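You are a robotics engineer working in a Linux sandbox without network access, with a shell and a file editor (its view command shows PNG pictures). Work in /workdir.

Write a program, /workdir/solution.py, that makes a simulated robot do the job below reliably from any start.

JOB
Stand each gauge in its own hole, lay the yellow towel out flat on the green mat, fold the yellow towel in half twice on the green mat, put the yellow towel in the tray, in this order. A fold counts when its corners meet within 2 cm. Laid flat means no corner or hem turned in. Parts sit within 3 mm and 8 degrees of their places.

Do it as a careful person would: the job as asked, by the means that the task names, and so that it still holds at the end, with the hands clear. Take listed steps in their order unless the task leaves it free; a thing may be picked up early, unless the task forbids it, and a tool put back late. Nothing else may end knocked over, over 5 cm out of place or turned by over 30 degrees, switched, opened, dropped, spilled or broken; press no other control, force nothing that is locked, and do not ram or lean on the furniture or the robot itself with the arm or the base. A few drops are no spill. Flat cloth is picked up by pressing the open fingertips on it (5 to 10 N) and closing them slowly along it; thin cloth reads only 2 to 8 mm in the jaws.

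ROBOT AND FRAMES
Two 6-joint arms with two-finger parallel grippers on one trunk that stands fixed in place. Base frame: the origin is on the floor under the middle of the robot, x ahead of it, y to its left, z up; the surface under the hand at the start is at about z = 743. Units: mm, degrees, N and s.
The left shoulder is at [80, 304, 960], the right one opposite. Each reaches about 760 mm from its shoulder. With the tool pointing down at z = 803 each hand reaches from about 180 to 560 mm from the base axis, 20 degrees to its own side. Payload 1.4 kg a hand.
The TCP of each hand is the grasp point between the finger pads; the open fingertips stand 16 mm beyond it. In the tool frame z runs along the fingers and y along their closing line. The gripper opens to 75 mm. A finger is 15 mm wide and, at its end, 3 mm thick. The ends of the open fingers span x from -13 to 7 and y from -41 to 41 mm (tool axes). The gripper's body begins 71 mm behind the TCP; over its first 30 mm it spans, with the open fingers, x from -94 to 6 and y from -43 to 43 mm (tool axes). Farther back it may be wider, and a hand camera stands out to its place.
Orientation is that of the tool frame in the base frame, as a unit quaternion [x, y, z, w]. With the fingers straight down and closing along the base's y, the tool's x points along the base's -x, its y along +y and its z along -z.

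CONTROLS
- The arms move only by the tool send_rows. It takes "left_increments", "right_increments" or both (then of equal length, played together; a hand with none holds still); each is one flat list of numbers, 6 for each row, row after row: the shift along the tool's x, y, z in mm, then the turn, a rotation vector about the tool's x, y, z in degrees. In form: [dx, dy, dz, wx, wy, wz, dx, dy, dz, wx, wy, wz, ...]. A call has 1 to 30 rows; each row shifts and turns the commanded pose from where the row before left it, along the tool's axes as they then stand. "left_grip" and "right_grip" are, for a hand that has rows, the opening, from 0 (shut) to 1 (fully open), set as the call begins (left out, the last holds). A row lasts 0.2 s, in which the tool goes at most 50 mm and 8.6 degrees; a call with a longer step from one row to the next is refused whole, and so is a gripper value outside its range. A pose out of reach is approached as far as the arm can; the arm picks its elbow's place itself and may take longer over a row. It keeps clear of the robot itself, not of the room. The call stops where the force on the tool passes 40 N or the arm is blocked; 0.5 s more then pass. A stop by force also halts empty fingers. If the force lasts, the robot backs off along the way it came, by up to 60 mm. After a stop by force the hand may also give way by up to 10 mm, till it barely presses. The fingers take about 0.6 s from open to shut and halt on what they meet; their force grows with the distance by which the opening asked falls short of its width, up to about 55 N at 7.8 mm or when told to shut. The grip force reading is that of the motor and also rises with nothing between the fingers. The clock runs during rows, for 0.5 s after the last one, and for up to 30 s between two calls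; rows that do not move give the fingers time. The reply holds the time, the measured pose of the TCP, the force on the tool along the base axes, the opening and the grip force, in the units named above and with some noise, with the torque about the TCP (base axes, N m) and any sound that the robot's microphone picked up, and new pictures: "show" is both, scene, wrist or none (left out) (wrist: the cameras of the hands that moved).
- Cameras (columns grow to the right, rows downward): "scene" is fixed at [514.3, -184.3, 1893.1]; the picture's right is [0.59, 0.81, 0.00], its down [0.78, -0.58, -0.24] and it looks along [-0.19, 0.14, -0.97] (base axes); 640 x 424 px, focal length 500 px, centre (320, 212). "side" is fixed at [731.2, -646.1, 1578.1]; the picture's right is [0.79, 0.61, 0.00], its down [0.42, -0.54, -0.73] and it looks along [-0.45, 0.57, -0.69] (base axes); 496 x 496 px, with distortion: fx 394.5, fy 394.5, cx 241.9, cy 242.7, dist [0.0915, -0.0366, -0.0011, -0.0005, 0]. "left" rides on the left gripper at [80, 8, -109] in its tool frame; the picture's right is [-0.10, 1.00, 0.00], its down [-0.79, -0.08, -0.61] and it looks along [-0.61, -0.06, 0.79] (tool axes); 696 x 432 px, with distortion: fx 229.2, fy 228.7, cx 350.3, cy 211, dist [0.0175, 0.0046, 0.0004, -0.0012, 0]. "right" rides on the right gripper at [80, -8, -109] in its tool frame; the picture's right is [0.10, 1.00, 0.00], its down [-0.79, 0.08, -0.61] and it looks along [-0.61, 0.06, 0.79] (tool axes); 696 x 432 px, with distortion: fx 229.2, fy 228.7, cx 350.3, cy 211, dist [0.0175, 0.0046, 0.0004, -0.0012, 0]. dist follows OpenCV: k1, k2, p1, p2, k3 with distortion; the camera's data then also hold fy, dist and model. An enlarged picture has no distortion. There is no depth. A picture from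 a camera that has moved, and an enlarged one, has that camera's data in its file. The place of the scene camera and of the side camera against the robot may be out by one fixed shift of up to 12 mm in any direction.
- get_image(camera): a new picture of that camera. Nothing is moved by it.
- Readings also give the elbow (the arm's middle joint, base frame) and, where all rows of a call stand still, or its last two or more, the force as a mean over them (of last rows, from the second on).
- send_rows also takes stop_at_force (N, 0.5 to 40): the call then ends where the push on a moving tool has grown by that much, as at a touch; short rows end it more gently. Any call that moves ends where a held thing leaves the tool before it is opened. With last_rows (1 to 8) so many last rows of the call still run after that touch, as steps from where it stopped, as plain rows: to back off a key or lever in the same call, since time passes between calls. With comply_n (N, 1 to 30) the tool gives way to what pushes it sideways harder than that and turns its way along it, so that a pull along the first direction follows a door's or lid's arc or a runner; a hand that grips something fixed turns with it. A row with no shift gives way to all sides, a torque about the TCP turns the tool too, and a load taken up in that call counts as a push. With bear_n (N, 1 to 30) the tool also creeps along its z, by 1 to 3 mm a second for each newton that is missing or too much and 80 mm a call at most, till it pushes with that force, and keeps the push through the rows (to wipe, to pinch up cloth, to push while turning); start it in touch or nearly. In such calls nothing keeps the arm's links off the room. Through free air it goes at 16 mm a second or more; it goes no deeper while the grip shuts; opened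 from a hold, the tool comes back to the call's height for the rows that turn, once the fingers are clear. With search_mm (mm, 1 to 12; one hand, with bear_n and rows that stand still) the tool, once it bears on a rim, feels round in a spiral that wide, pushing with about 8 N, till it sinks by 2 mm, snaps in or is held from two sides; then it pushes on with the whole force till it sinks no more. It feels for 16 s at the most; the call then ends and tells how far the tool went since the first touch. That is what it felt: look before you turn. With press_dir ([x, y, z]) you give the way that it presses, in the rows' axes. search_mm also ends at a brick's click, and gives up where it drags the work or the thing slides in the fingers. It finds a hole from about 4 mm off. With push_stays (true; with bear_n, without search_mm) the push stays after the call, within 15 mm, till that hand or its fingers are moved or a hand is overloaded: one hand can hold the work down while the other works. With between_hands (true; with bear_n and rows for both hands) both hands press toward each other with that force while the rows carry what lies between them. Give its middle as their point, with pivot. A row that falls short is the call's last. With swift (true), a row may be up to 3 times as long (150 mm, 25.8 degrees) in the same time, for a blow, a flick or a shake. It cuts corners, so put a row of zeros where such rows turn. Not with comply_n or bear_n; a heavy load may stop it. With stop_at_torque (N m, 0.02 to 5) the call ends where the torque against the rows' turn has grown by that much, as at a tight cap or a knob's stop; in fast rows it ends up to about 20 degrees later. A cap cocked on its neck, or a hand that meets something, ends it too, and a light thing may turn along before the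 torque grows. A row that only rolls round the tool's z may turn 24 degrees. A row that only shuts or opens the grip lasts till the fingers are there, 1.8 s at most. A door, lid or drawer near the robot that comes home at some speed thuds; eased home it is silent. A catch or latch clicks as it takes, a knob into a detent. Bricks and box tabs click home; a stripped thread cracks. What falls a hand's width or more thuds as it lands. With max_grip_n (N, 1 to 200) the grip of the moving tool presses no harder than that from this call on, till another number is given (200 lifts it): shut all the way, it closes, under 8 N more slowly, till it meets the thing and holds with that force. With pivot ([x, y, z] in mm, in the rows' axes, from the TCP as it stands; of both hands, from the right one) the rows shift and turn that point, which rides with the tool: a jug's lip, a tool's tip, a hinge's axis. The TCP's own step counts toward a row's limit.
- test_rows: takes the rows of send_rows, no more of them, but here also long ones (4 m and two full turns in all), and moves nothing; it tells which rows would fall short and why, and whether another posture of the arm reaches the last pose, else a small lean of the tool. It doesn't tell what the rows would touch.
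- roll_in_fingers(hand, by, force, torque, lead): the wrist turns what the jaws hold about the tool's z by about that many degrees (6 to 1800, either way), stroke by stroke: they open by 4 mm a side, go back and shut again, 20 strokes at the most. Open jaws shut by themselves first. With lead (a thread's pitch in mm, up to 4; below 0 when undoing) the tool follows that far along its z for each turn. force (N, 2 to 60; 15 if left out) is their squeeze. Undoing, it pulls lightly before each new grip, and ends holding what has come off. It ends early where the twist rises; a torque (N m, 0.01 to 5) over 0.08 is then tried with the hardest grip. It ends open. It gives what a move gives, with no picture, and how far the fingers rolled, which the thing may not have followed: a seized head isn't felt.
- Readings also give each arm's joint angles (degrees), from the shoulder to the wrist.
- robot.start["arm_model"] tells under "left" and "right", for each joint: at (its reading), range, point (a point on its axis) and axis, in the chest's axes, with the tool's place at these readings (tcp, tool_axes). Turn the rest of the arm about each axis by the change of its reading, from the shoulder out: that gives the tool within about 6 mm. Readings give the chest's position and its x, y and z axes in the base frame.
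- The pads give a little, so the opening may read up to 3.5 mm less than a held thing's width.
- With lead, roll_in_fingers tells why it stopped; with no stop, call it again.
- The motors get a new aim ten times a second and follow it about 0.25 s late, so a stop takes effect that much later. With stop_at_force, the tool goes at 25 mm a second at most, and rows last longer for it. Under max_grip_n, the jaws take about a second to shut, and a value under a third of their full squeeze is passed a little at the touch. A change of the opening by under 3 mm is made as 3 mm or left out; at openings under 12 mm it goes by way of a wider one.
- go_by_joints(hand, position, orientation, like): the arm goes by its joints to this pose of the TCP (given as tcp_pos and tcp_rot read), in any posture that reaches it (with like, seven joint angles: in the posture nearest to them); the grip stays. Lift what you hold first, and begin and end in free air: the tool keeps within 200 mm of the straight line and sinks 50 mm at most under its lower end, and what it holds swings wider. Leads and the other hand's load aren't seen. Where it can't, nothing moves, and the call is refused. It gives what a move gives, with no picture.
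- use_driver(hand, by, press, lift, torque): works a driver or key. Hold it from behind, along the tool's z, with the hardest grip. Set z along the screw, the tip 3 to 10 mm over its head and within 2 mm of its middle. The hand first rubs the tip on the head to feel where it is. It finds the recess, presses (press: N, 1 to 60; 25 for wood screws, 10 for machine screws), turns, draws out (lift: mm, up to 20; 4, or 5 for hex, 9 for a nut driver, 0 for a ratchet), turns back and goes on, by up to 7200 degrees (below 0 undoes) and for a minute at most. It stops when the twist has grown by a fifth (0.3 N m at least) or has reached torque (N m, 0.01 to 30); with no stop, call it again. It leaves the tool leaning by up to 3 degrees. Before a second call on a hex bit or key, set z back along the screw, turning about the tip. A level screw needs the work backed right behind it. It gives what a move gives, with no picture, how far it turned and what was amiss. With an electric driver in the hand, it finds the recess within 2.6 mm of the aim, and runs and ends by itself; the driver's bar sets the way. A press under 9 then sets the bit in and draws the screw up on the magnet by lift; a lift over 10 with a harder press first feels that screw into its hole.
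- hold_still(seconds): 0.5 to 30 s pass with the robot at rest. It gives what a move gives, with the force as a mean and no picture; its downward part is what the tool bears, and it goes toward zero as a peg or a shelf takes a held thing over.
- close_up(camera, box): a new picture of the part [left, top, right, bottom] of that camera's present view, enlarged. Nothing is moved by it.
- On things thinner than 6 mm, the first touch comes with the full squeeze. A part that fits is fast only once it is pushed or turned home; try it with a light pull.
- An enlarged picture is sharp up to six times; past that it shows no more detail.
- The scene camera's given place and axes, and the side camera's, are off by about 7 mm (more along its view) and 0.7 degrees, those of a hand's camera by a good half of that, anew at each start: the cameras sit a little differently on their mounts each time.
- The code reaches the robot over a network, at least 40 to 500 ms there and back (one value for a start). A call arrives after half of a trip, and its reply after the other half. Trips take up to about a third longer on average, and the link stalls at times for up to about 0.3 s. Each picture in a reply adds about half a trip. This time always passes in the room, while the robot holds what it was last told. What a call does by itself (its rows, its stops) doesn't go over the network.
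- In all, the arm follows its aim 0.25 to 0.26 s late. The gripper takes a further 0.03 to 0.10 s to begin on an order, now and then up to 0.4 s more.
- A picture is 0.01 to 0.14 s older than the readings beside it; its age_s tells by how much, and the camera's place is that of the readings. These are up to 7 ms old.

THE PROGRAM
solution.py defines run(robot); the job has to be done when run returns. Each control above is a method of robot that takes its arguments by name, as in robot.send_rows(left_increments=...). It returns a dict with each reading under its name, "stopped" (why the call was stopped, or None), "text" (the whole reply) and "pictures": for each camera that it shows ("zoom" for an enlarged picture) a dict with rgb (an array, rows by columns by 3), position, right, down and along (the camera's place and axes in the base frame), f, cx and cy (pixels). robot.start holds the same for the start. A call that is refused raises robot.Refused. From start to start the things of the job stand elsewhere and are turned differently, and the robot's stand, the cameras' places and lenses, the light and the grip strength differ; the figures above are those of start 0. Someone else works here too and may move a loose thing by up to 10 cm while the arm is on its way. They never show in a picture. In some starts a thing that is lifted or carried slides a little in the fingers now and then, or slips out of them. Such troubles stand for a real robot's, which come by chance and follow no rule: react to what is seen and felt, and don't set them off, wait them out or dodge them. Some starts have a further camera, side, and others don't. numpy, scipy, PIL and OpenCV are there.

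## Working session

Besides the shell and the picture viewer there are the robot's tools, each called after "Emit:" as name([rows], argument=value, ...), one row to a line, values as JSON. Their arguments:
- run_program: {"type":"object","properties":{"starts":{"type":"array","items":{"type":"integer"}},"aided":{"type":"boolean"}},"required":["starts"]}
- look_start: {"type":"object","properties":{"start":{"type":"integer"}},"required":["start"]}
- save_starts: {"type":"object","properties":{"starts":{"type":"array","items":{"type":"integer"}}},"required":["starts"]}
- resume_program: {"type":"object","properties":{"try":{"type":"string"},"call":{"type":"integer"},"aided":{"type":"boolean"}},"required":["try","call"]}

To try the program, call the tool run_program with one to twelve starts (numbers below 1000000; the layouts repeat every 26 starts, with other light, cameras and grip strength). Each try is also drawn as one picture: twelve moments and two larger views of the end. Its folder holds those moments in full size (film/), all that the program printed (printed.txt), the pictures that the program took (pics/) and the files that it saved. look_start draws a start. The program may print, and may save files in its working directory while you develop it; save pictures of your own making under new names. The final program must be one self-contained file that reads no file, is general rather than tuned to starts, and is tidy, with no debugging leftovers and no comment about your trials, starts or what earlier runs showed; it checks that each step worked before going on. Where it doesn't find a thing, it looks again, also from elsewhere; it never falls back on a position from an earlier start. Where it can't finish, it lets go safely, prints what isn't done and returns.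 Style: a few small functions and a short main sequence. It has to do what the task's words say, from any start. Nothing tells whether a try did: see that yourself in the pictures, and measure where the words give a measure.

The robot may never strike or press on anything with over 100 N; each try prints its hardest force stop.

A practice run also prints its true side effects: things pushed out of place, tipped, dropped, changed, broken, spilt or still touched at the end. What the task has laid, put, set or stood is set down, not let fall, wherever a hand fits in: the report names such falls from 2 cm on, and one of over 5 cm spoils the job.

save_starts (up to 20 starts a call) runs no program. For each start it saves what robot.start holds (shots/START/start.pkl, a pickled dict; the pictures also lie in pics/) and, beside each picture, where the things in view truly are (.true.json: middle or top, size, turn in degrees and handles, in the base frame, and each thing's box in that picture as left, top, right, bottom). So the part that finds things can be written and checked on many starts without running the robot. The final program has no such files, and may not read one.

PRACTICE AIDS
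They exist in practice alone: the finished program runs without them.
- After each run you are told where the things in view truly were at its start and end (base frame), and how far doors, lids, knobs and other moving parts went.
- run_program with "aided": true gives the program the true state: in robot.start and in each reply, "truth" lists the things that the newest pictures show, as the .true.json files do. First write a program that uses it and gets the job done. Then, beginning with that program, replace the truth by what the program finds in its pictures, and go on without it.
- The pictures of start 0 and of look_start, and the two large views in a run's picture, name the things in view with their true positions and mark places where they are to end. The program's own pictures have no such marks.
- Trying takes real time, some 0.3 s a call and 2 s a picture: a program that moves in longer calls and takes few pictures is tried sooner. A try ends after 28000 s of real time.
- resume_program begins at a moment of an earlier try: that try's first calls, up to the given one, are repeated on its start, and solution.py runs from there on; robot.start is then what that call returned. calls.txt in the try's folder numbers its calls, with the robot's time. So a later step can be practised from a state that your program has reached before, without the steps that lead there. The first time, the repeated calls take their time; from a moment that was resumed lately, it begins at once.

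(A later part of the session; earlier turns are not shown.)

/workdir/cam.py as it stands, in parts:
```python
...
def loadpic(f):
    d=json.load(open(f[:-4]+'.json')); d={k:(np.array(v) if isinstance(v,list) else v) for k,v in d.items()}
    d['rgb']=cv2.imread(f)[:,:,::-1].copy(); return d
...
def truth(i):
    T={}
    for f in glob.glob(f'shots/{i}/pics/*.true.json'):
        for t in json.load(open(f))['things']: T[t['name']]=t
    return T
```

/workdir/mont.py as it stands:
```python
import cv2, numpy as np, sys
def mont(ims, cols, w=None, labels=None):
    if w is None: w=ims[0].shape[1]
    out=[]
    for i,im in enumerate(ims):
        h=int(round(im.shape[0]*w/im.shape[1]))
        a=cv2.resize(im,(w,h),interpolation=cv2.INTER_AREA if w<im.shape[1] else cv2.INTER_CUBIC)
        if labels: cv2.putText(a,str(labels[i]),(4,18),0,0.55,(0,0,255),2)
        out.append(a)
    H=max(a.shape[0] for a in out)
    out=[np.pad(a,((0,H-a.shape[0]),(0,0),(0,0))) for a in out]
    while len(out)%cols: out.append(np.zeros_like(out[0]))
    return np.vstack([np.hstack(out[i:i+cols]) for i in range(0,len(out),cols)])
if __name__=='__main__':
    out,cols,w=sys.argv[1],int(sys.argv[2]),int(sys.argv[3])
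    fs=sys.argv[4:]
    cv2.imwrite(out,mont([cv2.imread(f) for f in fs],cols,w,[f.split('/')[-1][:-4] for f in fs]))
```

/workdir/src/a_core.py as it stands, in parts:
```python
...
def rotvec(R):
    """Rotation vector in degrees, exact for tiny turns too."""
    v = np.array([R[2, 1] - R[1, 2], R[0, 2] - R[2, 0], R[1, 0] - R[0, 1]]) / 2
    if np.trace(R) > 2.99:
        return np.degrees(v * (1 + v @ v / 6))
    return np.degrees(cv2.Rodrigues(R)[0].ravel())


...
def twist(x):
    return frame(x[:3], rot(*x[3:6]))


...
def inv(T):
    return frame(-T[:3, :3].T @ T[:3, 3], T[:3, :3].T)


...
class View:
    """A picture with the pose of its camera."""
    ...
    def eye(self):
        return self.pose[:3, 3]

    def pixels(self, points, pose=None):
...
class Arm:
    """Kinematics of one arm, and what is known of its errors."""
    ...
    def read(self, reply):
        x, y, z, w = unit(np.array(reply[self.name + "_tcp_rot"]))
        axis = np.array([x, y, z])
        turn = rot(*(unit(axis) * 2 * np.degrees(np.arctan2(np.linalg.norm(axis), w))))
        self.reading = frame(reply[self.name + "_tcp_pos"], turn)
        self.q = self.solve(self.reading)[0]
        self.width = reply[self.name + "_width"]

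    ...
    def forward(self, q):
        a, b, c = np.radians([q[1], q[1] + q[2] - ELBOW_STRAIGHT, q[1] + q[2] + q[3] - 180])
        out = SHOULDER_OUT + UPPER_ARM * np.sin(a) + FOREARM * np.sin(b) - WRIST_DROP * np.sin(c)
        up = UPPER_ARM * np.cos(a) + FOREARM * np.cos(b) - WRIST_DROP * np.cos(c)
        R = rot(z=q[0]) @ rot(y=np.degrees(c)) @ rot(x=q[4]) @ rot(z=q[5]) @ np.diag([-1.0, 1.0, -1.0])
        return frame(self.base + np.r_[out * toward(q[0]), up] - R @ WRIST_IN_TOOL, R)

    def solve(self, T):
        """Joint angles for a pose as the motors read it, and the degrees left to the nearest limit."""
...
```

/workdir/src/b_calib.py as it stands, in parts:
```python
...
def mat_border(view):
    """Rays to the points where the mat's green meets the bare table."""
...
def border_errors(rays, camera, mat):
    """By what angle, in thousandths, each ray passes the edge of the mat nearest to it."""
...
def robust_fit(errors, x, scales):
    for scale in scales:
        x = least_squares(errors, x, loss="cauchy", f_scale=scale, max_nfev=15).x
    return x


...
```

Emit:
run_program(starts=[0,1,2,3], aided=true)

```text
start 0: the program ran to its end; ended at 25 s after 14 calls; force stops 0; side effects: none; picture: runs/007_start0/film.png
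truly, at the start (base frame, mm): oak block middle [548.0, 361.0, 755.0], turned 20.0 degrees; sixteen millimetre gauge middle [419.0, 350.0, 771.0], turned -100.0 degrees; twenty millimetre gauge middle [217.0, 445.0, 771.0], turned -179.0 degrees; twenty-four millimetre gauge middle [217.0, 301.0, 771.0], turned 148.0 degrees; twenty-eight millimetre gauge middle [251.0, 512.0, 771.0], turned 42.0 degrees; thirty-two millimetre gauge middle [412.0, 299.0, 771.0], turned -82.0 degrees; thirty-six millimetre gauge middle [451.0, 498.0, 771.0], turned 126.0 degrees; forty millimetre gauge middle [282.0, 368.0, 771.0], turned -151.0 degrees; yellow towel middle [333.0, -134.0, 763.0], its own corners [[322.0, -191.0, 744.0], [372.0, -224.0, 790.0], [435.0, -115.0, 744.0], [260.0, -10.0, 744.0]], 29% lying open; green mat top [455.0, 0.0, 743.0], turned -90.0 degrees; tray top [370.0, -385.0, 744.0], turned -90.0 degrees
truly, at the end (base frame, mm): oak block middle [548.0, 361.0, 755.0], turned 20.0 degrees; sixteen millimetre gauge middle [419.0, 350.0, 771.0], turned -100.0 degrees; twenty millimetre gauge middle [217.0, 445.0, 771.0], turned -179.0 degrees; twenty-four millimetre gauge middle [217.0, 301.0, 771.0], turned 148.0 degrees; twenty-eight millimetre gauge middle [251.0, 512.0, 771.0], turned 42.0 degrees; thirty-two millimetre gauge middle [412.0, 299.0, 771.0], turned -82.0 degrees; thirty-six millimetre gauge middle [451.0, 498.0, 771.0], turned 126.0 degrees; forty millimetre gauge middle [282.0, 368.0, 771.0], turned -151.0 degrees; yellow towel middle [333.0, -133.0, 762.0], its own corners [[322.0, -191.0, 744.0], [380.0, -221.0, 792.0], [435.0, -114.0, 744.0], [254.0, -9.0, 744.0]], 29% lying open; green mat top [455.0, 0.0, 743.0], turned -90.0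 degrees; tray top [370.0, -385.0, 744.0], turned -90.0 degrees
[1 0s] [[322.0, -191.0, 744.0], [372.0, -224.0, 790.0], [435.0, -115.0, 744.0], [260.0, -10.0, 744.0]] 0.29
[1 0s] corner 3 120.49 0
[5 9s] pressed [274.9 -36.5 765. ] [-1.3, -0.3, 10.0]
[6 16s] shut [280.2 -34.3 764.8] [0.4, 0.4, 10.4] 1.2 3.6
[8 18s] STOPPED stopped in row 4 (right hand): the held thing left the tool; the commanded pose is now the measured one
[8 18s] up [277.6 -41.2 807.8] 0.6
[11 25s] hung [ 417.8  -79.4 1201.6] 0.6 [[ -95.8 -111.6 -457.6]
 [ -37.8 -141.6 -409.6]
 [  17.2  -34.6 -457.6]
 [-163.8   70.4 -457.6]] 0.29
real 53 cpu 0

start 1: the program ran to its end; ended at 25 s after 18 calls; force stops 0; side effects: shop towel is still touched; picture: runs/007_start1/film.png
truly, at the start (base frame, mm): oak block middle [567.0, 305.0, 755.0], turned -156.0 degrees; sixteen millimetre gauge middle [442.0, 327.0, 771.0], turned 140.0 degrees; twenty millimetre gauge middle [265.0, 307.0, 771.0], turned -77.0 degrees; twenty-four millimetre gauge middle [373.0, 345.0, 771.0], turned -66.0 degrees; twenty-eight millimetre gauge middle [537.0, 422.0, 771.0], turned 25.0 degrees; thirty-two millimetre gauge middle [388.0, 421.0, 771.0], turned -86.0 degrees; thirty-six millimetre gauge middle [250.0, 229.0, 771.0], turned 156.0 degrees; forty millimetre gauge middle [322.0, 278.0, 771.0], turned -43.0 degrees; yellow towel middle [374.0, -144.0, 764.0], its own corners [[379.0, -191.0, 744.0], [462.0, -206.0, 772.0], [487.0, -156.0, 744.0], [315.0, -13.0, 744.0]], 28% lying open; green mat top [505.0, -50.0, 743.0], turned -90.0 degrees; tray top [420.0, -435.0, 744.0], turned -90.0 degrees
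truly, at the end (base frame, mm): oak block middle [567.0, 305.0, 755.0], turned -156.0 degrees; sixteen millimetre gauge middle [442.0, 327.0, 771.0], turned 140.0 degrees; twenty millimetre gauge middle [265.0, 307.0, 771.0], turned -77.0 degrees; twenty-four millimetre gauge middle [373.0, 345.0, 771.0], turned -66.0 degrees; twenty-eight millimetre gauge middle [537.0, 422.0, 771.0], turned 25.0 degrees; thirty-two millimetre gauge middle [388.0, 421.0, 771.0], turned -86.0 degrees; thirty-six millimetre gauge middle [250.0, 229.0, 771.0], turned 156.0 degrees; forty millimetre gauge middle [322.0, 278.0, 771.0], turned -43.0 degrees; yellow towel middle [433.0, -63.0, 989.0], its own corners [[423.0, -82.0, 828.0], [449.0, -16.0, 769.0], [459.0, -96.0, 1022.0], [427.0, -69.0, 1177.0]], 14% lying open; green mat top [505.0, -50.0, 743.0], turned -90.0 degrees; tray top [420.0, -435.0, 744.0], turned -90.0 degrees
[1 0s] [[379.0, -191.0, 744.0], [462.0, -206.0, 772.0], [487.0, -156.0, 744.0], [315.0, -13.0, 744.0]] 0.28
[1 0s] corner 3 24.25 0
[8 10s] pressed [336.6 -32.5 760.7] [-1.8, -0.2, 6.2]
[9 14s] shut [335.6 -30.4 760. ] [-6.1, -4.1, 10.2] 2.4 36.0
[11 16s] up [334.3 -32.3 817.2] 2.4
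[15 24s] hung [ 416.1  -84.2 1199.1] 2.4 [[  -1.1   10.2 -370.1]
 [  47.9   26.2 -432.1]
 [   2.9  -36.8 -179.1]
 [  11.9   15.2  -22.1]] 0.13
real 69 cpu 0

start 2: the program ran to its end; ended at 25 s after 21 calls; force stops 0; side effects: none; picture: runs/007_start2/film.png
truly, at the start (base frame, mm): oak block middle [581.0, 369.0, 755.0], turned -156.0 degrees; sixteen millimetre gauge middle [350.0, 355.0, 771.0], turned 38.0 degrees; twenty millimetre gauge middle [329.0, 451.0, 771.0], turned -106.0 degrees; twenty-four millimetre gauge middle [220.0, 215.0, 771.0], turned -139.0 degrees; twenty-eight millimetre gauge middle [395.0, 324.0, 771.0], turned 86.0 degrees; thirty-two millimetre gauge middle [464.0, 227.0, 771.0], turned -171.0 degrees; thirty-six millimetre gauge middle [335.0, 245.0, 771.0], turned -96.0 degrees; forty millimetre gauge middle [241.0, 318.0, 771.0], turned -150.0 degrees; yellow towel middle [306.0, -195.0, 762.0], its own corners [[308.0, -246.0, 744.0], [375.0, -261.0, 777.0], [420.0, -151.0, 744.0], [208.0, -70.0, 744.0]], 33% lying open; green mat top [455.0, -100.0, 743.0], turned -90.0 degrees; tray top [370.0, -485.0, 744.0], turned -90.0 degrees
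truly, at the end (base frame, mm): oak block middle [581.0, 369.0, 755.0], turned -156.0 degrees; sixteen millimetre gauge middle [350.0, 355.0, 771.0], turned 38.0 degrees; twenty millimetre gauge middle [329.0, 451.0, 771.0], turned -106.0 degrees; twenty-four millimetre gauge middle [220.0, 215.0, 771.0], turned -139.0 degrees; twenty-eight millimetre gauge middle [395.0, 324.0, 771.0], turned 86.0 degrees; thirty-two millimetre gauge middle [464.0, 227.0, 771.0], turned -171.0 degrees; thirty-six millimetre gauge middle [335.0, 245.0, 771.0], turned -96.0 degrees; forty millimetre gauge middle [241.0, 318.0, 771.0], turned -150.0 degrees; yellow towel middle [306.0, -195.0, 762.0], its own corners [[308.0, -246.0, 744.0], [375.0, -261.0, 777.0], [420.0, -151.0, 744.0], [208.0, -70.0, 744.0]], 33% lying open; green mat top [455.0, -100.0, 743.0], turned -90.0 degrees; tray top [370.0, -485.0, 744.0], turned -90.0 degrees
[1 0s] [[308.0, -246.0, 744.0], [375.0, -261.0, 777.0], [420.0, -151.0, 744.0], [208.0, -70.0, 744.0]] 0.33
[1 0s] corner 3 128.1 0
[8 11s] pressed [226.  -94.8 833.3] [1.3, -1.9, 3.7]
[12 15s] shut [226.5 -92.9 821.5] [0.5, -0.9, 4.0] 0.0 46.1
[14 17s] up [226.1 -96.8 891.4] 0.0
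[18 25s] hung [ 419.8  -76.1 1196.1] 0.0 [[-111.8 -169.9 -452.1]
 [ -44.8 -184.9 -419.1]
 [   0.2  -74.9 -452.1]
 [-211.8    6.1 -452.1]] 0.33
real 35 cpu 0

start 3: the program ran to its end; ended at 26 s after 17 calls; force stops 0; side effects: none; picture: runs/007_start3/film.png
truly, at the start (base frame, mm): oak block middle [616.0, 358.0, 755.0], turned 92.0 degrees; sixteen millimetre gauge middle [417.0, 350.0, 771.0], turned -143.0 degrees; twenty millimetre gauge middle [561.0, 243.0, 771.0], turned -93.0 degrees; twenty-four millimetre gauge middle [347.0, 432.0, 771.0], turned 70.0 degrees; twenty-eight millimetre gauge middle [328.0, 344.0, 771.0], turned -174.0 degrees; thirty-two millimetre gauge middle [521.0, 384.0, 771.0], turned 3.0 degrees; thirty-six millimetre gauge middle [467.0, 312.0, 771.0], turned 82.0 degrees; forty millimetre gauge middle [436.0, 418.0, 771.0], turned -166.0 degrees; yellow towel middle [382.0, -214.0, 761.0], its own corners [[383.0, -276.0, 744.0], [398.0, -371.0, 772.0], [406.0, -157.0, 744.0], [267.0, -136.0, 741.0]], 29% lying open; green mat top [555.0, -50.0, 743.0], turned -90.0 degrees; tray top [470.0, -435.0, 744.0], turned -90.0 degrees; tray middle [470.0, -435.0, 755.0], turned -90.0 degrees
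truly, at the end (base frame, mm): oak block middle [616.0, 358.0, 755.0], turned 92.0 degrees; sixteen millimetre gauge middle [417.0, 350.0, 771.0], turned -143.0 degrees; twenty millimetre gauge middle [561.0, 243.0, 771.0], turned -93.0 degrees; twenty-four millimetre gauge middle [347.0, 432.0, 771.0], turned 70.0 degrees; twenty-eight millimetre gauge middle [328.0, 344.0, 771.0], turned -174.0 degrees; thirty-two millimetre gauge middle [521.0, 384.0, 771.0], turned 3.0 degrees; thirty-six millimetre gauge middle [467.0, 312.0, 771.0], turned 82.0 degrees; forty millimetre gauge middle [436.0, 418.0, 771.0], turned -166.0 degrees; yellow towel middle [383.0, -213.0, 760.0], its own corners [[383.0, -276.0, 744.0], [398.0, -371.0, 772.0], [406.0, -157.0, 744.0], [264.0, -131.0, 741.0]], 31% lying open; green mat top [555.0, -50.0, 743.0], turned -90.0 degrees; tray top [470.0, -435.0, 744.0], turned -90.0 degrees
[1 0s] [[383.0, -276.0, 744.0], [398.0, -371.0, 772.0], [406.0, -157.0, 744.0], [267.0, -136.0, 741.0]] 0.29
[1 0s] corner 3 55.85 0
[8 13s] pressed [ 297.4 -149.7  762.2] [-3.9, -0.5, 10.6]
[9 15s] shut [ 307.1 -154.1  761.6] [-2.8, -2.0, 9.3] 0.0 42.6
[11 18s] up [ 302.9 -155.3  828.6] 0.0
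[14 24s] hung [ 420.4  -84.1 1206. ] 0.0 [[ -37.4 -191.9 -462. ]
 [ -22.4 -286.9 -434. ]
 [ -14.4  -72.9 -462. ]
 [-156.4  -46.9 -465. ]] 0.31
real 55 cpu 1
```

```bash
cd /workdir && ls runs/007_start1/pics && python3 mont.py v/a.png 3 620 $(ls runs/007_start1/pics/*.png | tail -7) $(ls runs/007_start0/pics/*right.png | tail -4 | head -2)
```

```text
000_left.json
000_left.png
000_right.json
000_right.png
000_scene.json
000_scene.png
000_side.json
000_side.png
001_scene.json
001_scene.png
008_right.json
008_right.png
012_right.json
012_right.png
014_right.json
014_right.png
018_scene.json
018_scene.png
019_left.json
019_left.png
020_right.json
020_right.png
021_side.json
021_side.png
```

View /workdir/v/a.png

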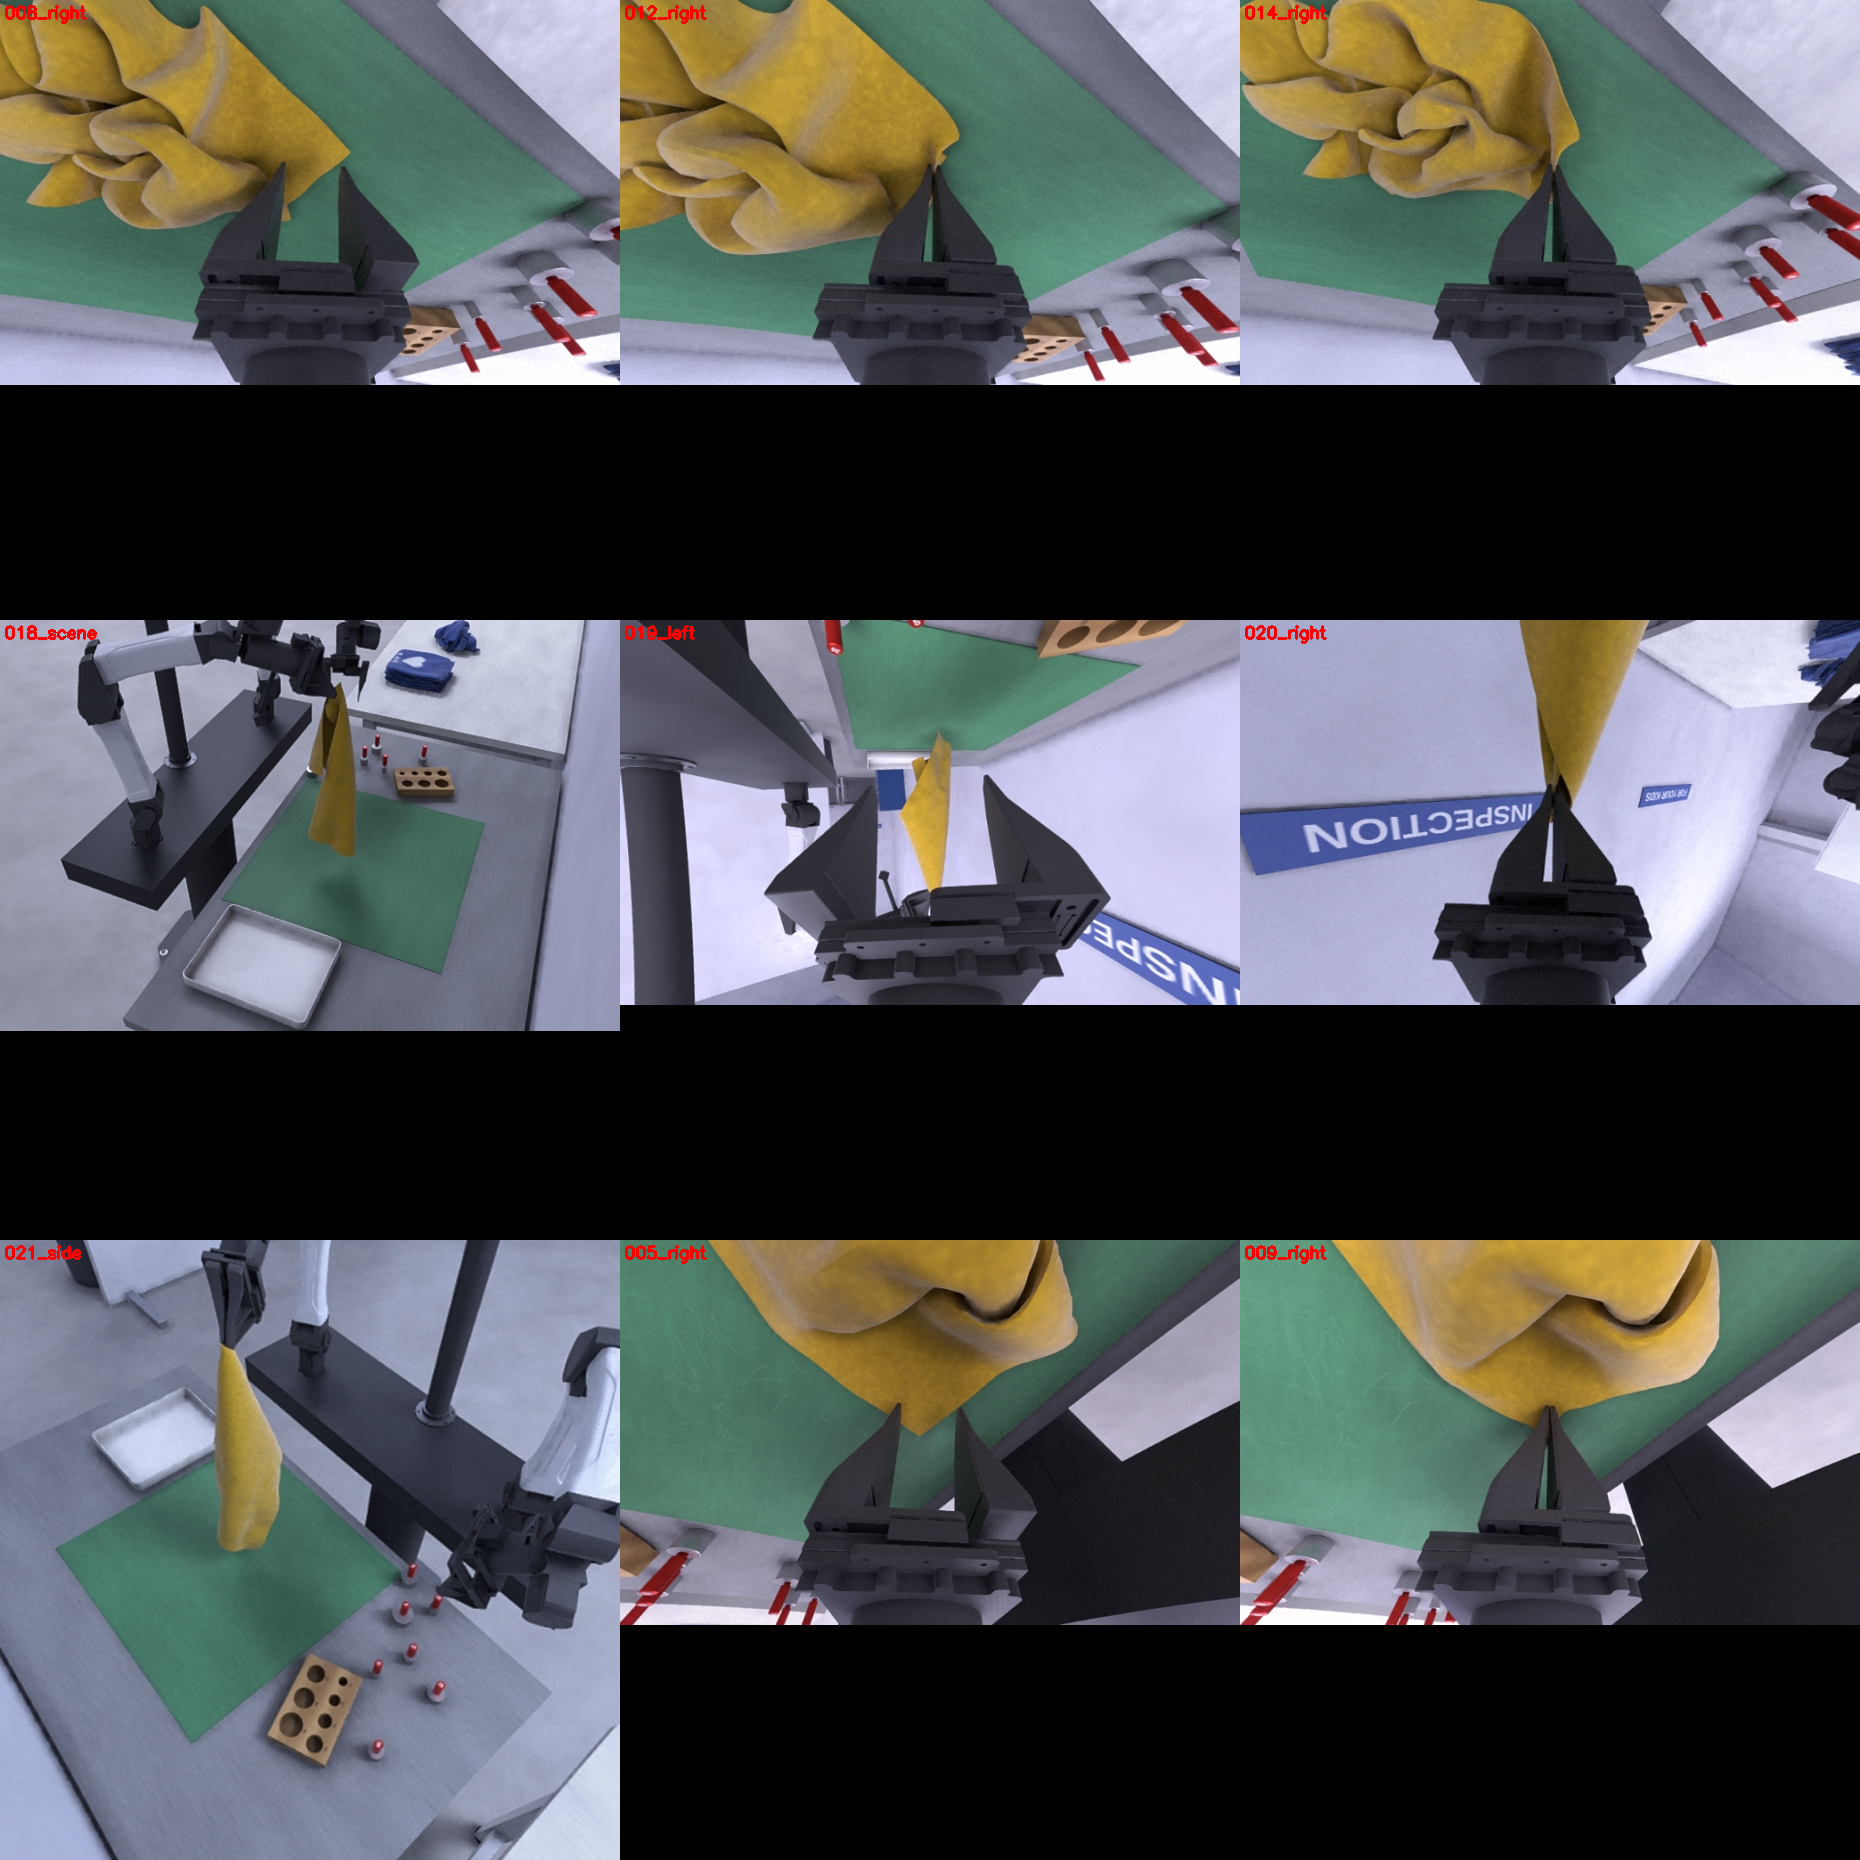

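```bash
cd /workdir && cat runs/007_start0/calls.txt | cut -c1-220; ls runs/007_start0; python3 -c "
from cam import *
for i in range(26):
    t=truth(i)['yellow towel']; m=truth(i)['green mat']['top']; C=np.array(t['own_corners'])
    print(i,m[:2],C.astype(int).tolist(),t['lies_open'])
"
```

```text
1 0.1 s get_image
2 4.3 s send_rows
3 6.0 s send_rows
4 6.1 s get_image
5 9.1 s send_rows
6 16.1 s send_rows
7 16.1 s get_image
8 18.2 s send_rows
9 18.2 s get_image
10 24.7 s send_rows
11 24.7 s get_image
12 24.8 s get_image
13 24.9 s get_image
14 25.0 s get_image
calls.txt
film
film.png
log.pkl
pics
printed.txt
solution.py
0 [455.0, 0.0] [[322, -191, 744], [372, -224, 790], [435, -115, 744], [260, -10, 744]] 0.29
1 [505.0, -50.0] [[379, -191, 744], [462, -206, 772], [487, -156, 744], [315, -13, 744]] 0.28
2 [455.0, -100.0] [[308, -246, 744], [375, -261, 777], [420, -151, 744], [208, -70, 744]] 0.33
3 [555.0, -50.0] [[383, -276, 744], [398, -371, 772], [406, -157, 744], [267, -136, 741]] 0.29
4 [555.0, -50.0] [[364, -223, 744], [447, -329, 769], [454, -222, 744], [340, -50, 744]] 0.31
5 [505.0, -50.0] [[317, -240, 744], [427, -219, 773], [438, -172, 744], [235, -97, 743]] 0.27
6 [505.0, -100.0] [[396, -276, 744], [481, -288, 772], [519, -178, 744], [282, -127, 744]] 0.32
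7 [555.0, 50.0] [[378, -144, 744], [473, -140, 744], [461, -54, 744], [324, 23, 744]] 0.31
8 [505.0, -50.0] [[345, -200, 744], [413, -244, 757], [444, -191, 744], [337, 3, 744]] 0.27
9 [505.0, -50.0] [[337, -263, 744], [457, -216, 744], [428, -170, 744], [237, -149, 743]] 0.25
10 [455.0, -100.0] [[334, -256, 744], [428, -248, 744], [442, -181, 744], [247, -82, 744]] 0.31
11 [505.0, -50.0] [[284, -252, 744], [342, -322, 784], [300, -280, 792], [248, -70, 744]] 0.23
12 [555.0, -100.0] [[365, -280, 744], [418, -367, 769], [447, -268, 744], [372, -128, 744]] 0.25
13 [555.0, -50.0] [[442, -240, 744], [541, -229, 744], [540, -217, 744], [363, -87, 744]] 0.27
14 [455.0, -50.0] [[267, -260, 744], [363, -304, 771], [371, -223, 744], [193, -87, 743]] 0.3
15 [555.0, -100.0] [[319, -291, 744], [315, -402, 784], [371, -271, 779], [273, -161, 747]] 0.29
16 [555.0, -100.0] [[352, -234, 744], [488, -223, 750], [464, -162, 744], [279, -76, 741]] 0.27
17 [455.0, 0.0] [[267, -184, 744], [298, -278, 768], [289, -227, 779], [191, -38, 744]] 0.28
18 [555.0, -50.0] [[401, -181, 744], [500, -185, 784], [496, -116, 744], [310, -54, 744]] 0.23
19 [555.0, -150.0] [[369, -260, 744], [465, -249, 744], [446, -249, 749], [289, -58, 744]] 0.31
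20 [555.0, -50.0] [[421, -202, 744], [522, -185, 744], [536, -138, 744], [307, -67, 744]] 0.29
21 [505.0, -50.0] [[293, -176, 748], [398, -192, 744], [414, -125, 744], [266, -23, 744]] 0.27
22 [455.0, -50.0] [[254, -233, 744], [335, -275, 772], [363, -218, 744], [239, -61, 744]] 0.25
23 [555.0, -100.0] [[323, -290, 744], [423, -296, 744], [457, -248, 744], [264, -126, 730]] 0.29
24 [505.0, 0.0] [[309, -179, 744], [405, -208, 744], [421, -183, 744], [280, -5, 744]] 0.26
25 [455.0, 0.0] [[326, -179, 744], [428, -179, 745], [435, -139, 744], [258, -18, 744]] 0.27
```

```bash
cd /workdir && for s in 2 8 17 19 20 33; do grep -h -E "calib|mat err" runs/006_start$s/printed.txt; done; ls runs/006_start8/pics | grep png | head -30 | tr '\n' ' '; python3 mont.py v/a.png 4 480 $(ls runs/006_start8/pics/*.png | grep -E "left|right" | sed -n 3,10p)
```

```text
[14 11s] calib [   3.5    0.7    0.5   -0.3    1.2    0.6    5.   -11.2   10.6   -3.1    1.2    0.3  458.6 -103.1    1. ] 3.66 [array([-1.5, -2.6, -2.2]), array([1.4, 2.4, 0.3])]
[14 11s] mat err [ 3.6 -3.1  1. ]
[14 11s] calib [  9.   18.2  33.9   1.9   1.7  -0.5  -2.7  -4.1   2.    0.8   1.1  -2.8 503.3 -47.9   0.3] 2.79 [array([-2. , -2.2,  5.1]), array([-2.5, -0. ,  5.5])]
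[14 11s] mat err [-1.7  2.1  0.3]
[14 12s] calib [  7.9  23.7  15.4   0.1   2.8  -0.4   0.3  -2.1   0.8   2.2   0.2  -3.2 448.7  -1.2   0.1] 3.04 [array([ 4.8, -2.6, -0.9]), array([-0.7,  1.5,  5.8])]
[14 12s] mat err [-6.3 -1.2  0.1]
[15 11s] calib [   7.5   14.1   30.1   -0.1    0.3   -1.5    5.8    3.2   -3.5    0.    -0.1   -1.3  548.4 -145.8    1.3] 1.99 [None, array([ 4. , -2.9,  0.6])]
[15 11s] mat err [-6.6  4.2  1.3]
[14 15s] calib [ -2.9 -52.6  -9.4  -6.   -5.7   1.3   3.1   3.9  -1.1  -1.3   0.1   3.3 555.6 -49.4  -0.1] 3.75 [array([-1.9,  1. ,  5.8]), array([ 2.7, -1.8,  2.1])]
[14 15s] mat err [ 0.6  0.6 -0.1]
[15 12s] calib [-10.8   0.5  19.   -0.5   1.9   4.1  15.3   4.4  -4.2   1.6  -2.2   0.6 551.7  37.2  -1.8] 2.23 [None, array([ 0.9, -5. , -2.3])]
[15 12s] mat err [ -3.3 -12.8  -1.8]
000_left.png 000_right.png 000_scene.png 000_side.png 002_left.png 003_right.png 006_left.png 007_zoom.png 008_right.png 009_zoom.png 011_left.png 012_right.png 015_left.png 016_right.png 017_zoom.png 018_zoom.png 020_scene.png 021_scene.png 022_side.png 023_zoom.png 028_left.png 029_zoom.png 030_zoom.png 031_zoom.png 032_zoom.png 033_zoom.png 034_zoom.png 035_zoom.png 041_left.png 042_zoom.png 
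```

View /workdir/v/a.png

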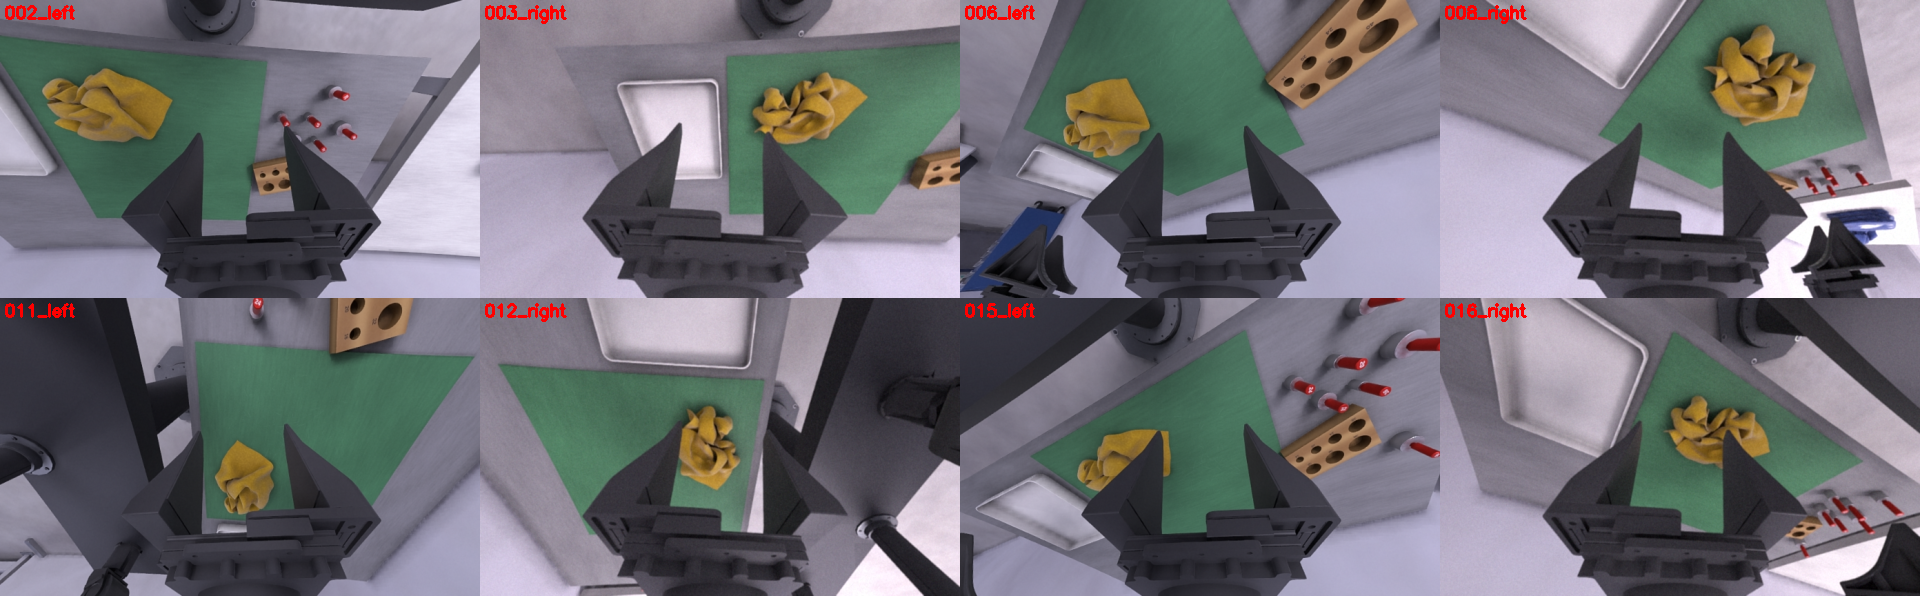

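```bash
cd /workdir && cat > lib.py <<'EOF'
import sys, glob, pickle, json
def use(*files):
    g = sys.modules['__main__'].__dict__
    for f in files: exec(compile(open('/workdir/src/' + f).read(), f, 'exec'), g)
EOF
cat > t4.py <<'EOF'
from lib import *
use('a_core.py','b_calib.py','dev.py')
from cam import loadpic, truth
from mont import mont
ims=[]
for s in (8,20):
    T=truth(s%26); mat=np.r_[T['green mat']['top'][:2],0]
    fs=[f for f in sorted(glob.glob(f'runs/006_start{s}/pics/*.png')) if 'left' in f or 'right' in f][2:10]
    for f in fs:
        v=View(loadpic(f)); rays=mat_border(v)
        im=v.rgb[:,:,::-1].copy()
        px=v.pixels(rays*100,np.eye(4))
        for p in px: cv2.circle(im,tuple(np.round(p).astype(int)),1,(0,0,255),-1)
        ims.append(im)
        side=1 if 'left' in f else -1
        def err(x): return np.r_[border_errors(rays,v.read@twist(x),mat),x[:3]/3,x[3:]/2]
        x=robust_fit(err,np.zeros(6),(40,10,2))
        print(s,f[-13:],len(rays),x,np.median(np.abs(err(x))).round(2), np.mean(np.abs(err(x))<3).round(2))
cv2.imwrite('v/a.png',mont(ims[:8:2]+ims[8::2],4,480))
EOF
python3 t4.py
```

```text
8 /002_left.png 287 [3.6 6.9 3.5 3.1 1.1 0.9] 0.18 1.0
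8 003_right.png 259 [-4.6  0.1  2.2  0.1  0.7 -2.8] 0.43 1.0
8 /006_left.png 170 [ 6.4  0.4  1.7  4.  -1.2 -0.5] 0.2 0.99
8 008_right.png 224 [-5.3  1.2  1.4  1.1  0.7 -2.5] 0.42 1.0
8 /011_left.png 256 [ 9.4 -6.  -1.2  2.3 -2.6 -1.6] 0.21 0.98
8 012_right.png 292 [-11.6   3.   -0.5   1.1   1.6  -2.1] 0.32 0.99
8 /015_left.png 184 [5.4 6.2 0.7 4.3 0.4 1.2] 0.15 1.0
8 016_right.png 170 [-4.   2.7  1.8  0.9  0.5 -3.5] 0.29 0.99
20 /002_left.png 272 [ -3.2 -17.2   5.   -6.1  -3.    0.4] 0.21 0.99
20 003_right.png 293 [ 5.8 -1.3 -1.4  0.2 -0.8  3.7] 0.4 1.0
20 /006_left.png 188 [-13.2  -4.2   2.9  -5.7   0.5   3.3] 0.24 0.99
20 008_right.png 212 [ 6.  -3.8 -3.  -0.1 -1.2  3.7] 0.38 1.0
20 /011_left.png 287 [-18.2   5.5  15.5  -3.7   3.8   3.9] 0.21 0.99
20 012_right.png 275 [ 9.3 -6.6  0.7 -1.  -1.4  3.6] 0.41 1.0
20 /015_left.png 192 [-15.4 -12.9   4.2  -6.1  -1.6   1.5] 0.22 0.98
20 016_right.png 188 [ 6.7 -3.1 -2.1  0.6 -0.9  3.1] 0.35 0.99
```

View /workdir/v/a.png

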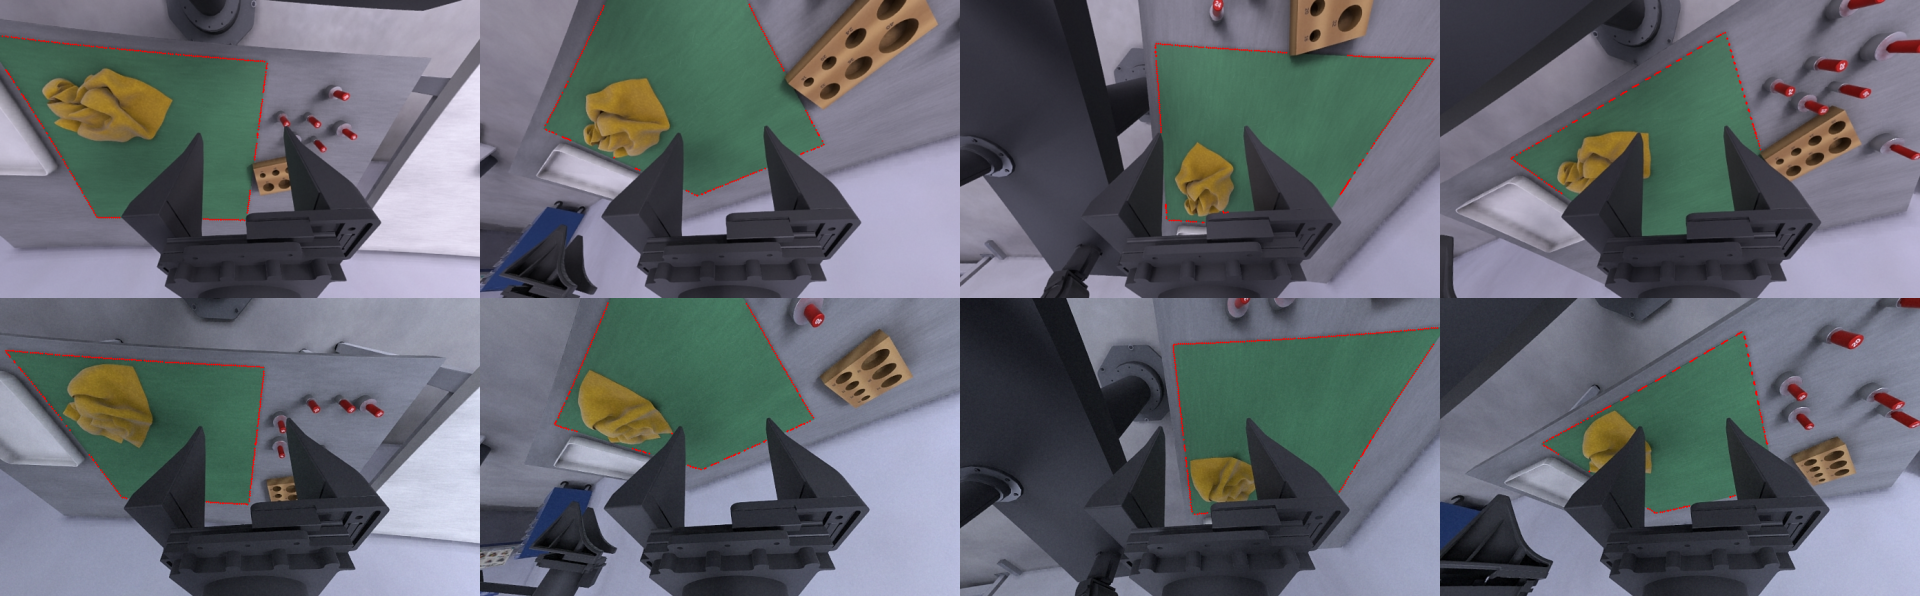

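```bash
cd /workdir && cat > t5.py <<'EOF'
from lib import *
use('a_core.py','b_calib.py','dev.py')
from cam import loadpic, truth
D=[]
for s in (2,8,17,19,20,33,36,40,41,49,51,53):
    T=truth(s%26); mat=np.r_[T['green mat']['top'][:2],0]
    for name in ('left','right'):
        fs=[f for f in sorted(glob.glob(f'runs/006_start{s}/pics/*{name}.png'))]
        for f in fs:
            v=View(loadpic(f)); rays=mat_border(v)
            if len(rays)<100: continue
            def err(x): return np.r_[border_errors(rays,v.read@twist(x),mat),x[:3]/30,x[3:]/6]
            x=robust_fit(err,np.zeros(6),(100,30,8,1.5))
            r=least_squares(err,x,loss='cauchy',f_scale=1.5); sd=np.sqrt(np.diag(np.linalg.inv(r.jac.T@r.jac)))
            if np.mean(np.abs(err(x))<3)>0.9 and sd[:3].max()<3:
                D.append((s,name,f,v.read,v.read@twist(x),sd))
pickle.dump(D,open('poses.pkl','wb')); print(len(D))
EOF
python3 t5.py; cat > t6.py <<'EOF'
from lib import *
use('a_core.py','b_calib.py','dev.py')
st=pickle.load(open('shots/0/start.pkl','rb'))
arms={n:Arm(n,st) for n in ('left','right')}
D=pickle.load(open('poses.pkl','rb'))
X=[]
for s in sorted({d[0] for d in D}):
  for n,a in arms.items():
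    d=[x for x in D if x[0]==s and x[1]==n]
    qs=[a.solve(x[3]@inv(a.mount))[0] for x in d]
    def res(x):
        out=[]
        for q,e in zip(qs,d):
            M=inv(e[4])@a.forward(q+x[:6])@a.mount@twist(x[6:12])
            out.append(np.r_[M[:3,3],rotvec(M[:3,:3])*5])
        return np.array(out)
    r=least_squares(lambda x:np.r_[res(x).ravel(),x[:6]/3,x[6:9]/2.3,x[9:12]/0.3],np.zeros(12))
    R=res(r.x); X.append(r.x)
    print(s,n[0],len(d),r.x,'rms mm %.1f deg %.2f'%(np.sqrt((R[:,:3]**2).sum(1).mean()),np.sqrt((R[:,3:]**2).sum(1).mean())/5))
X=np.array(X); print(X.mean(0).round(2),X.std(0).round(2))
EOF
python3 t6.py
```

```text
103
2 l 4 [-0.8  1.4 -0.7  0.7  1.7 -1.1  1.9  0.1 -7.8 -0.2 -0.6 -0.5] rms mm 3.5 deg 0.44
2 r 4 [-0.9  3.1 -3.4  4.2  0.5 -0.3 -0.2  0.6 -0.1 -0.6  0.3  0.2] rms mm 3.4 deg 0.50
8 l 4 [ 1.3  3.1 -3.2  3.8 -0.1 -1.4 -1.9 -1.8  1.5  0.  -0.3 -0.1] rms mm 2.5 deg 0.36
8 r 3 [ 0.4  0.5 -0.1  0.3 -1.4  2.3  0.2 -0.   1.6 -0.3 -0.2 -0.2] rms mm 1.0 deg 0.49
17 l 4 [-0.5  0.4  0.6  1.7  3.4  0.7  5.3  2.5  1.  -0.5 -0.3 -0.5] rms mm 5.1 deg 0.53
17 r 4 [ 1.2 -0.6  0.7 -1.2 -2.7  2.2  1.9  1.7  2.6  0.4  0.1 -0.1] rms mm 1.1 deg 0.35
19 l 5 [-0.1  1.9 -1.6  2.2  1.9  0.1 -3.8 -2.   2.5 -0.3  0.   0.2] rms mm 2.0 deg 0.49
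19 r 5 [ 0.3 -0.6  0.7 -0.8 -0.5  0.   2.7 -4.2 -3.7 -0.3  0.5  0.2] rms mm 2.2 deg 0.46
20 l 5 [-2.2 -3.2  4.  -7.1  0.6  0.3 -1.5 -4.2 -6.  -0.1  0.   0.1] rms mm 13.0 deg 0.44
20 r 5 [-0.7 -0.1  0.5  0.2  1.2 -2.8  0.7 -1.9 -1.1 -0.   0.   0. ] rms mm 1.5 deg 0.42
33 l 4 [-0.1  1.3 -1.3  2.7  1.1 -2.1  2.9  2.2 10.7 -0.4 -0.1 -0.2] rms mm 3.7 deg 0.49
33 r 5 [ 1.6 -1.3  1.9 -2.4 -1.8 -0.   2.1 -6.7 -6.2 -0.6 -0.2 -0.2] rms mm 2.6 deg 0.45
36 l 5 [-0.9 -1.1  2.2 -3.5  0.5 -0.3  4.3 -0.  -3.1 -0.9 -0.2 -0.3] rms mm 3.4 deg 0.54
36 r 5 [ 0.2  1.5 -1.2  1.4 -0.6  0.1  0.5  0.1  1.4  0.   0.1  0.1] rms mm 1.9 deg 0.39
40 l 4 [ 1.  -2.4  1.8 -0.9  1.   4.1 -4.5 -1.7 -1.6 -0.3 -0.2 -0. ] rms mm 2.7 deg 0.43
40 r 4 [ 1.7 -1.   0.6 -1.9 -3.9  1.   5.8 -2.3 -2.  -0.3  0.1 -0.2] rms mm 2.2 deg 0.48
41 l 5 [  0.1   4.1  -1.5   1.9   3.1  -2.7   8.6  12.1 -14.5  -1.5  -1.8  -1.8] rms mm 33.7 deg 2.70
41 r 4 [-0.2  0.6  0.4  0.5  0.8  3.7  1.2  0.1  4.3 -0.2 -0.  -0.1] rms mm 2.1 deg 0.50
49 l 3 [ 0.2  1.5 -0.4  1.7  1.3  3.   4.7  3.   2.3 -1.2 -0.  -0.3] rms mm 1.3 deg 0.37
49 r 3 [-0.5  6.2 -6.8  6.5  1.1  0.2  3.2 -2.  -1.2 -0.2  0.4  0.2] rms mm 3.3 deg 0.34
51 l 5 [ 0.1 -1.5  1.8 -1.4 -0.6  3.  -4.3  0.  -1.5 -0.1 -0.   0.1] rms mm 1.5 deg 0.36
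51 r 4 [-0.3  0.6 -1.2  2.5 -0.7  3.3  0.8  4.6  1.8  0.1 -0.3 -0.3] rms mm 2.5 deg 0.52
53 l 5 [ 1.5 -0.3  0.7  0.  -2.8 -0.2  3.2  2.5 -1.2 -0.1 -0.1 -0.2] rms mm 3.4 deg 0.30
53 r 4 [ 0.6  1.8 -1.8  0.7 -0.9  0.5 -2.6 -2.6 -5.9 -0.7  0.3  0.3] rms mm 5.0 deg 0.65
[ 0.1  0.7 -0.3  0.5  0.1  0.6  1.3 -0.  -1.1 -0.3 -0.1 -0.1] [0.9 2.1 2.2 2.7 1.8 1.9 3.2 3.6 4.8 0.4 0.4 0.4]
```

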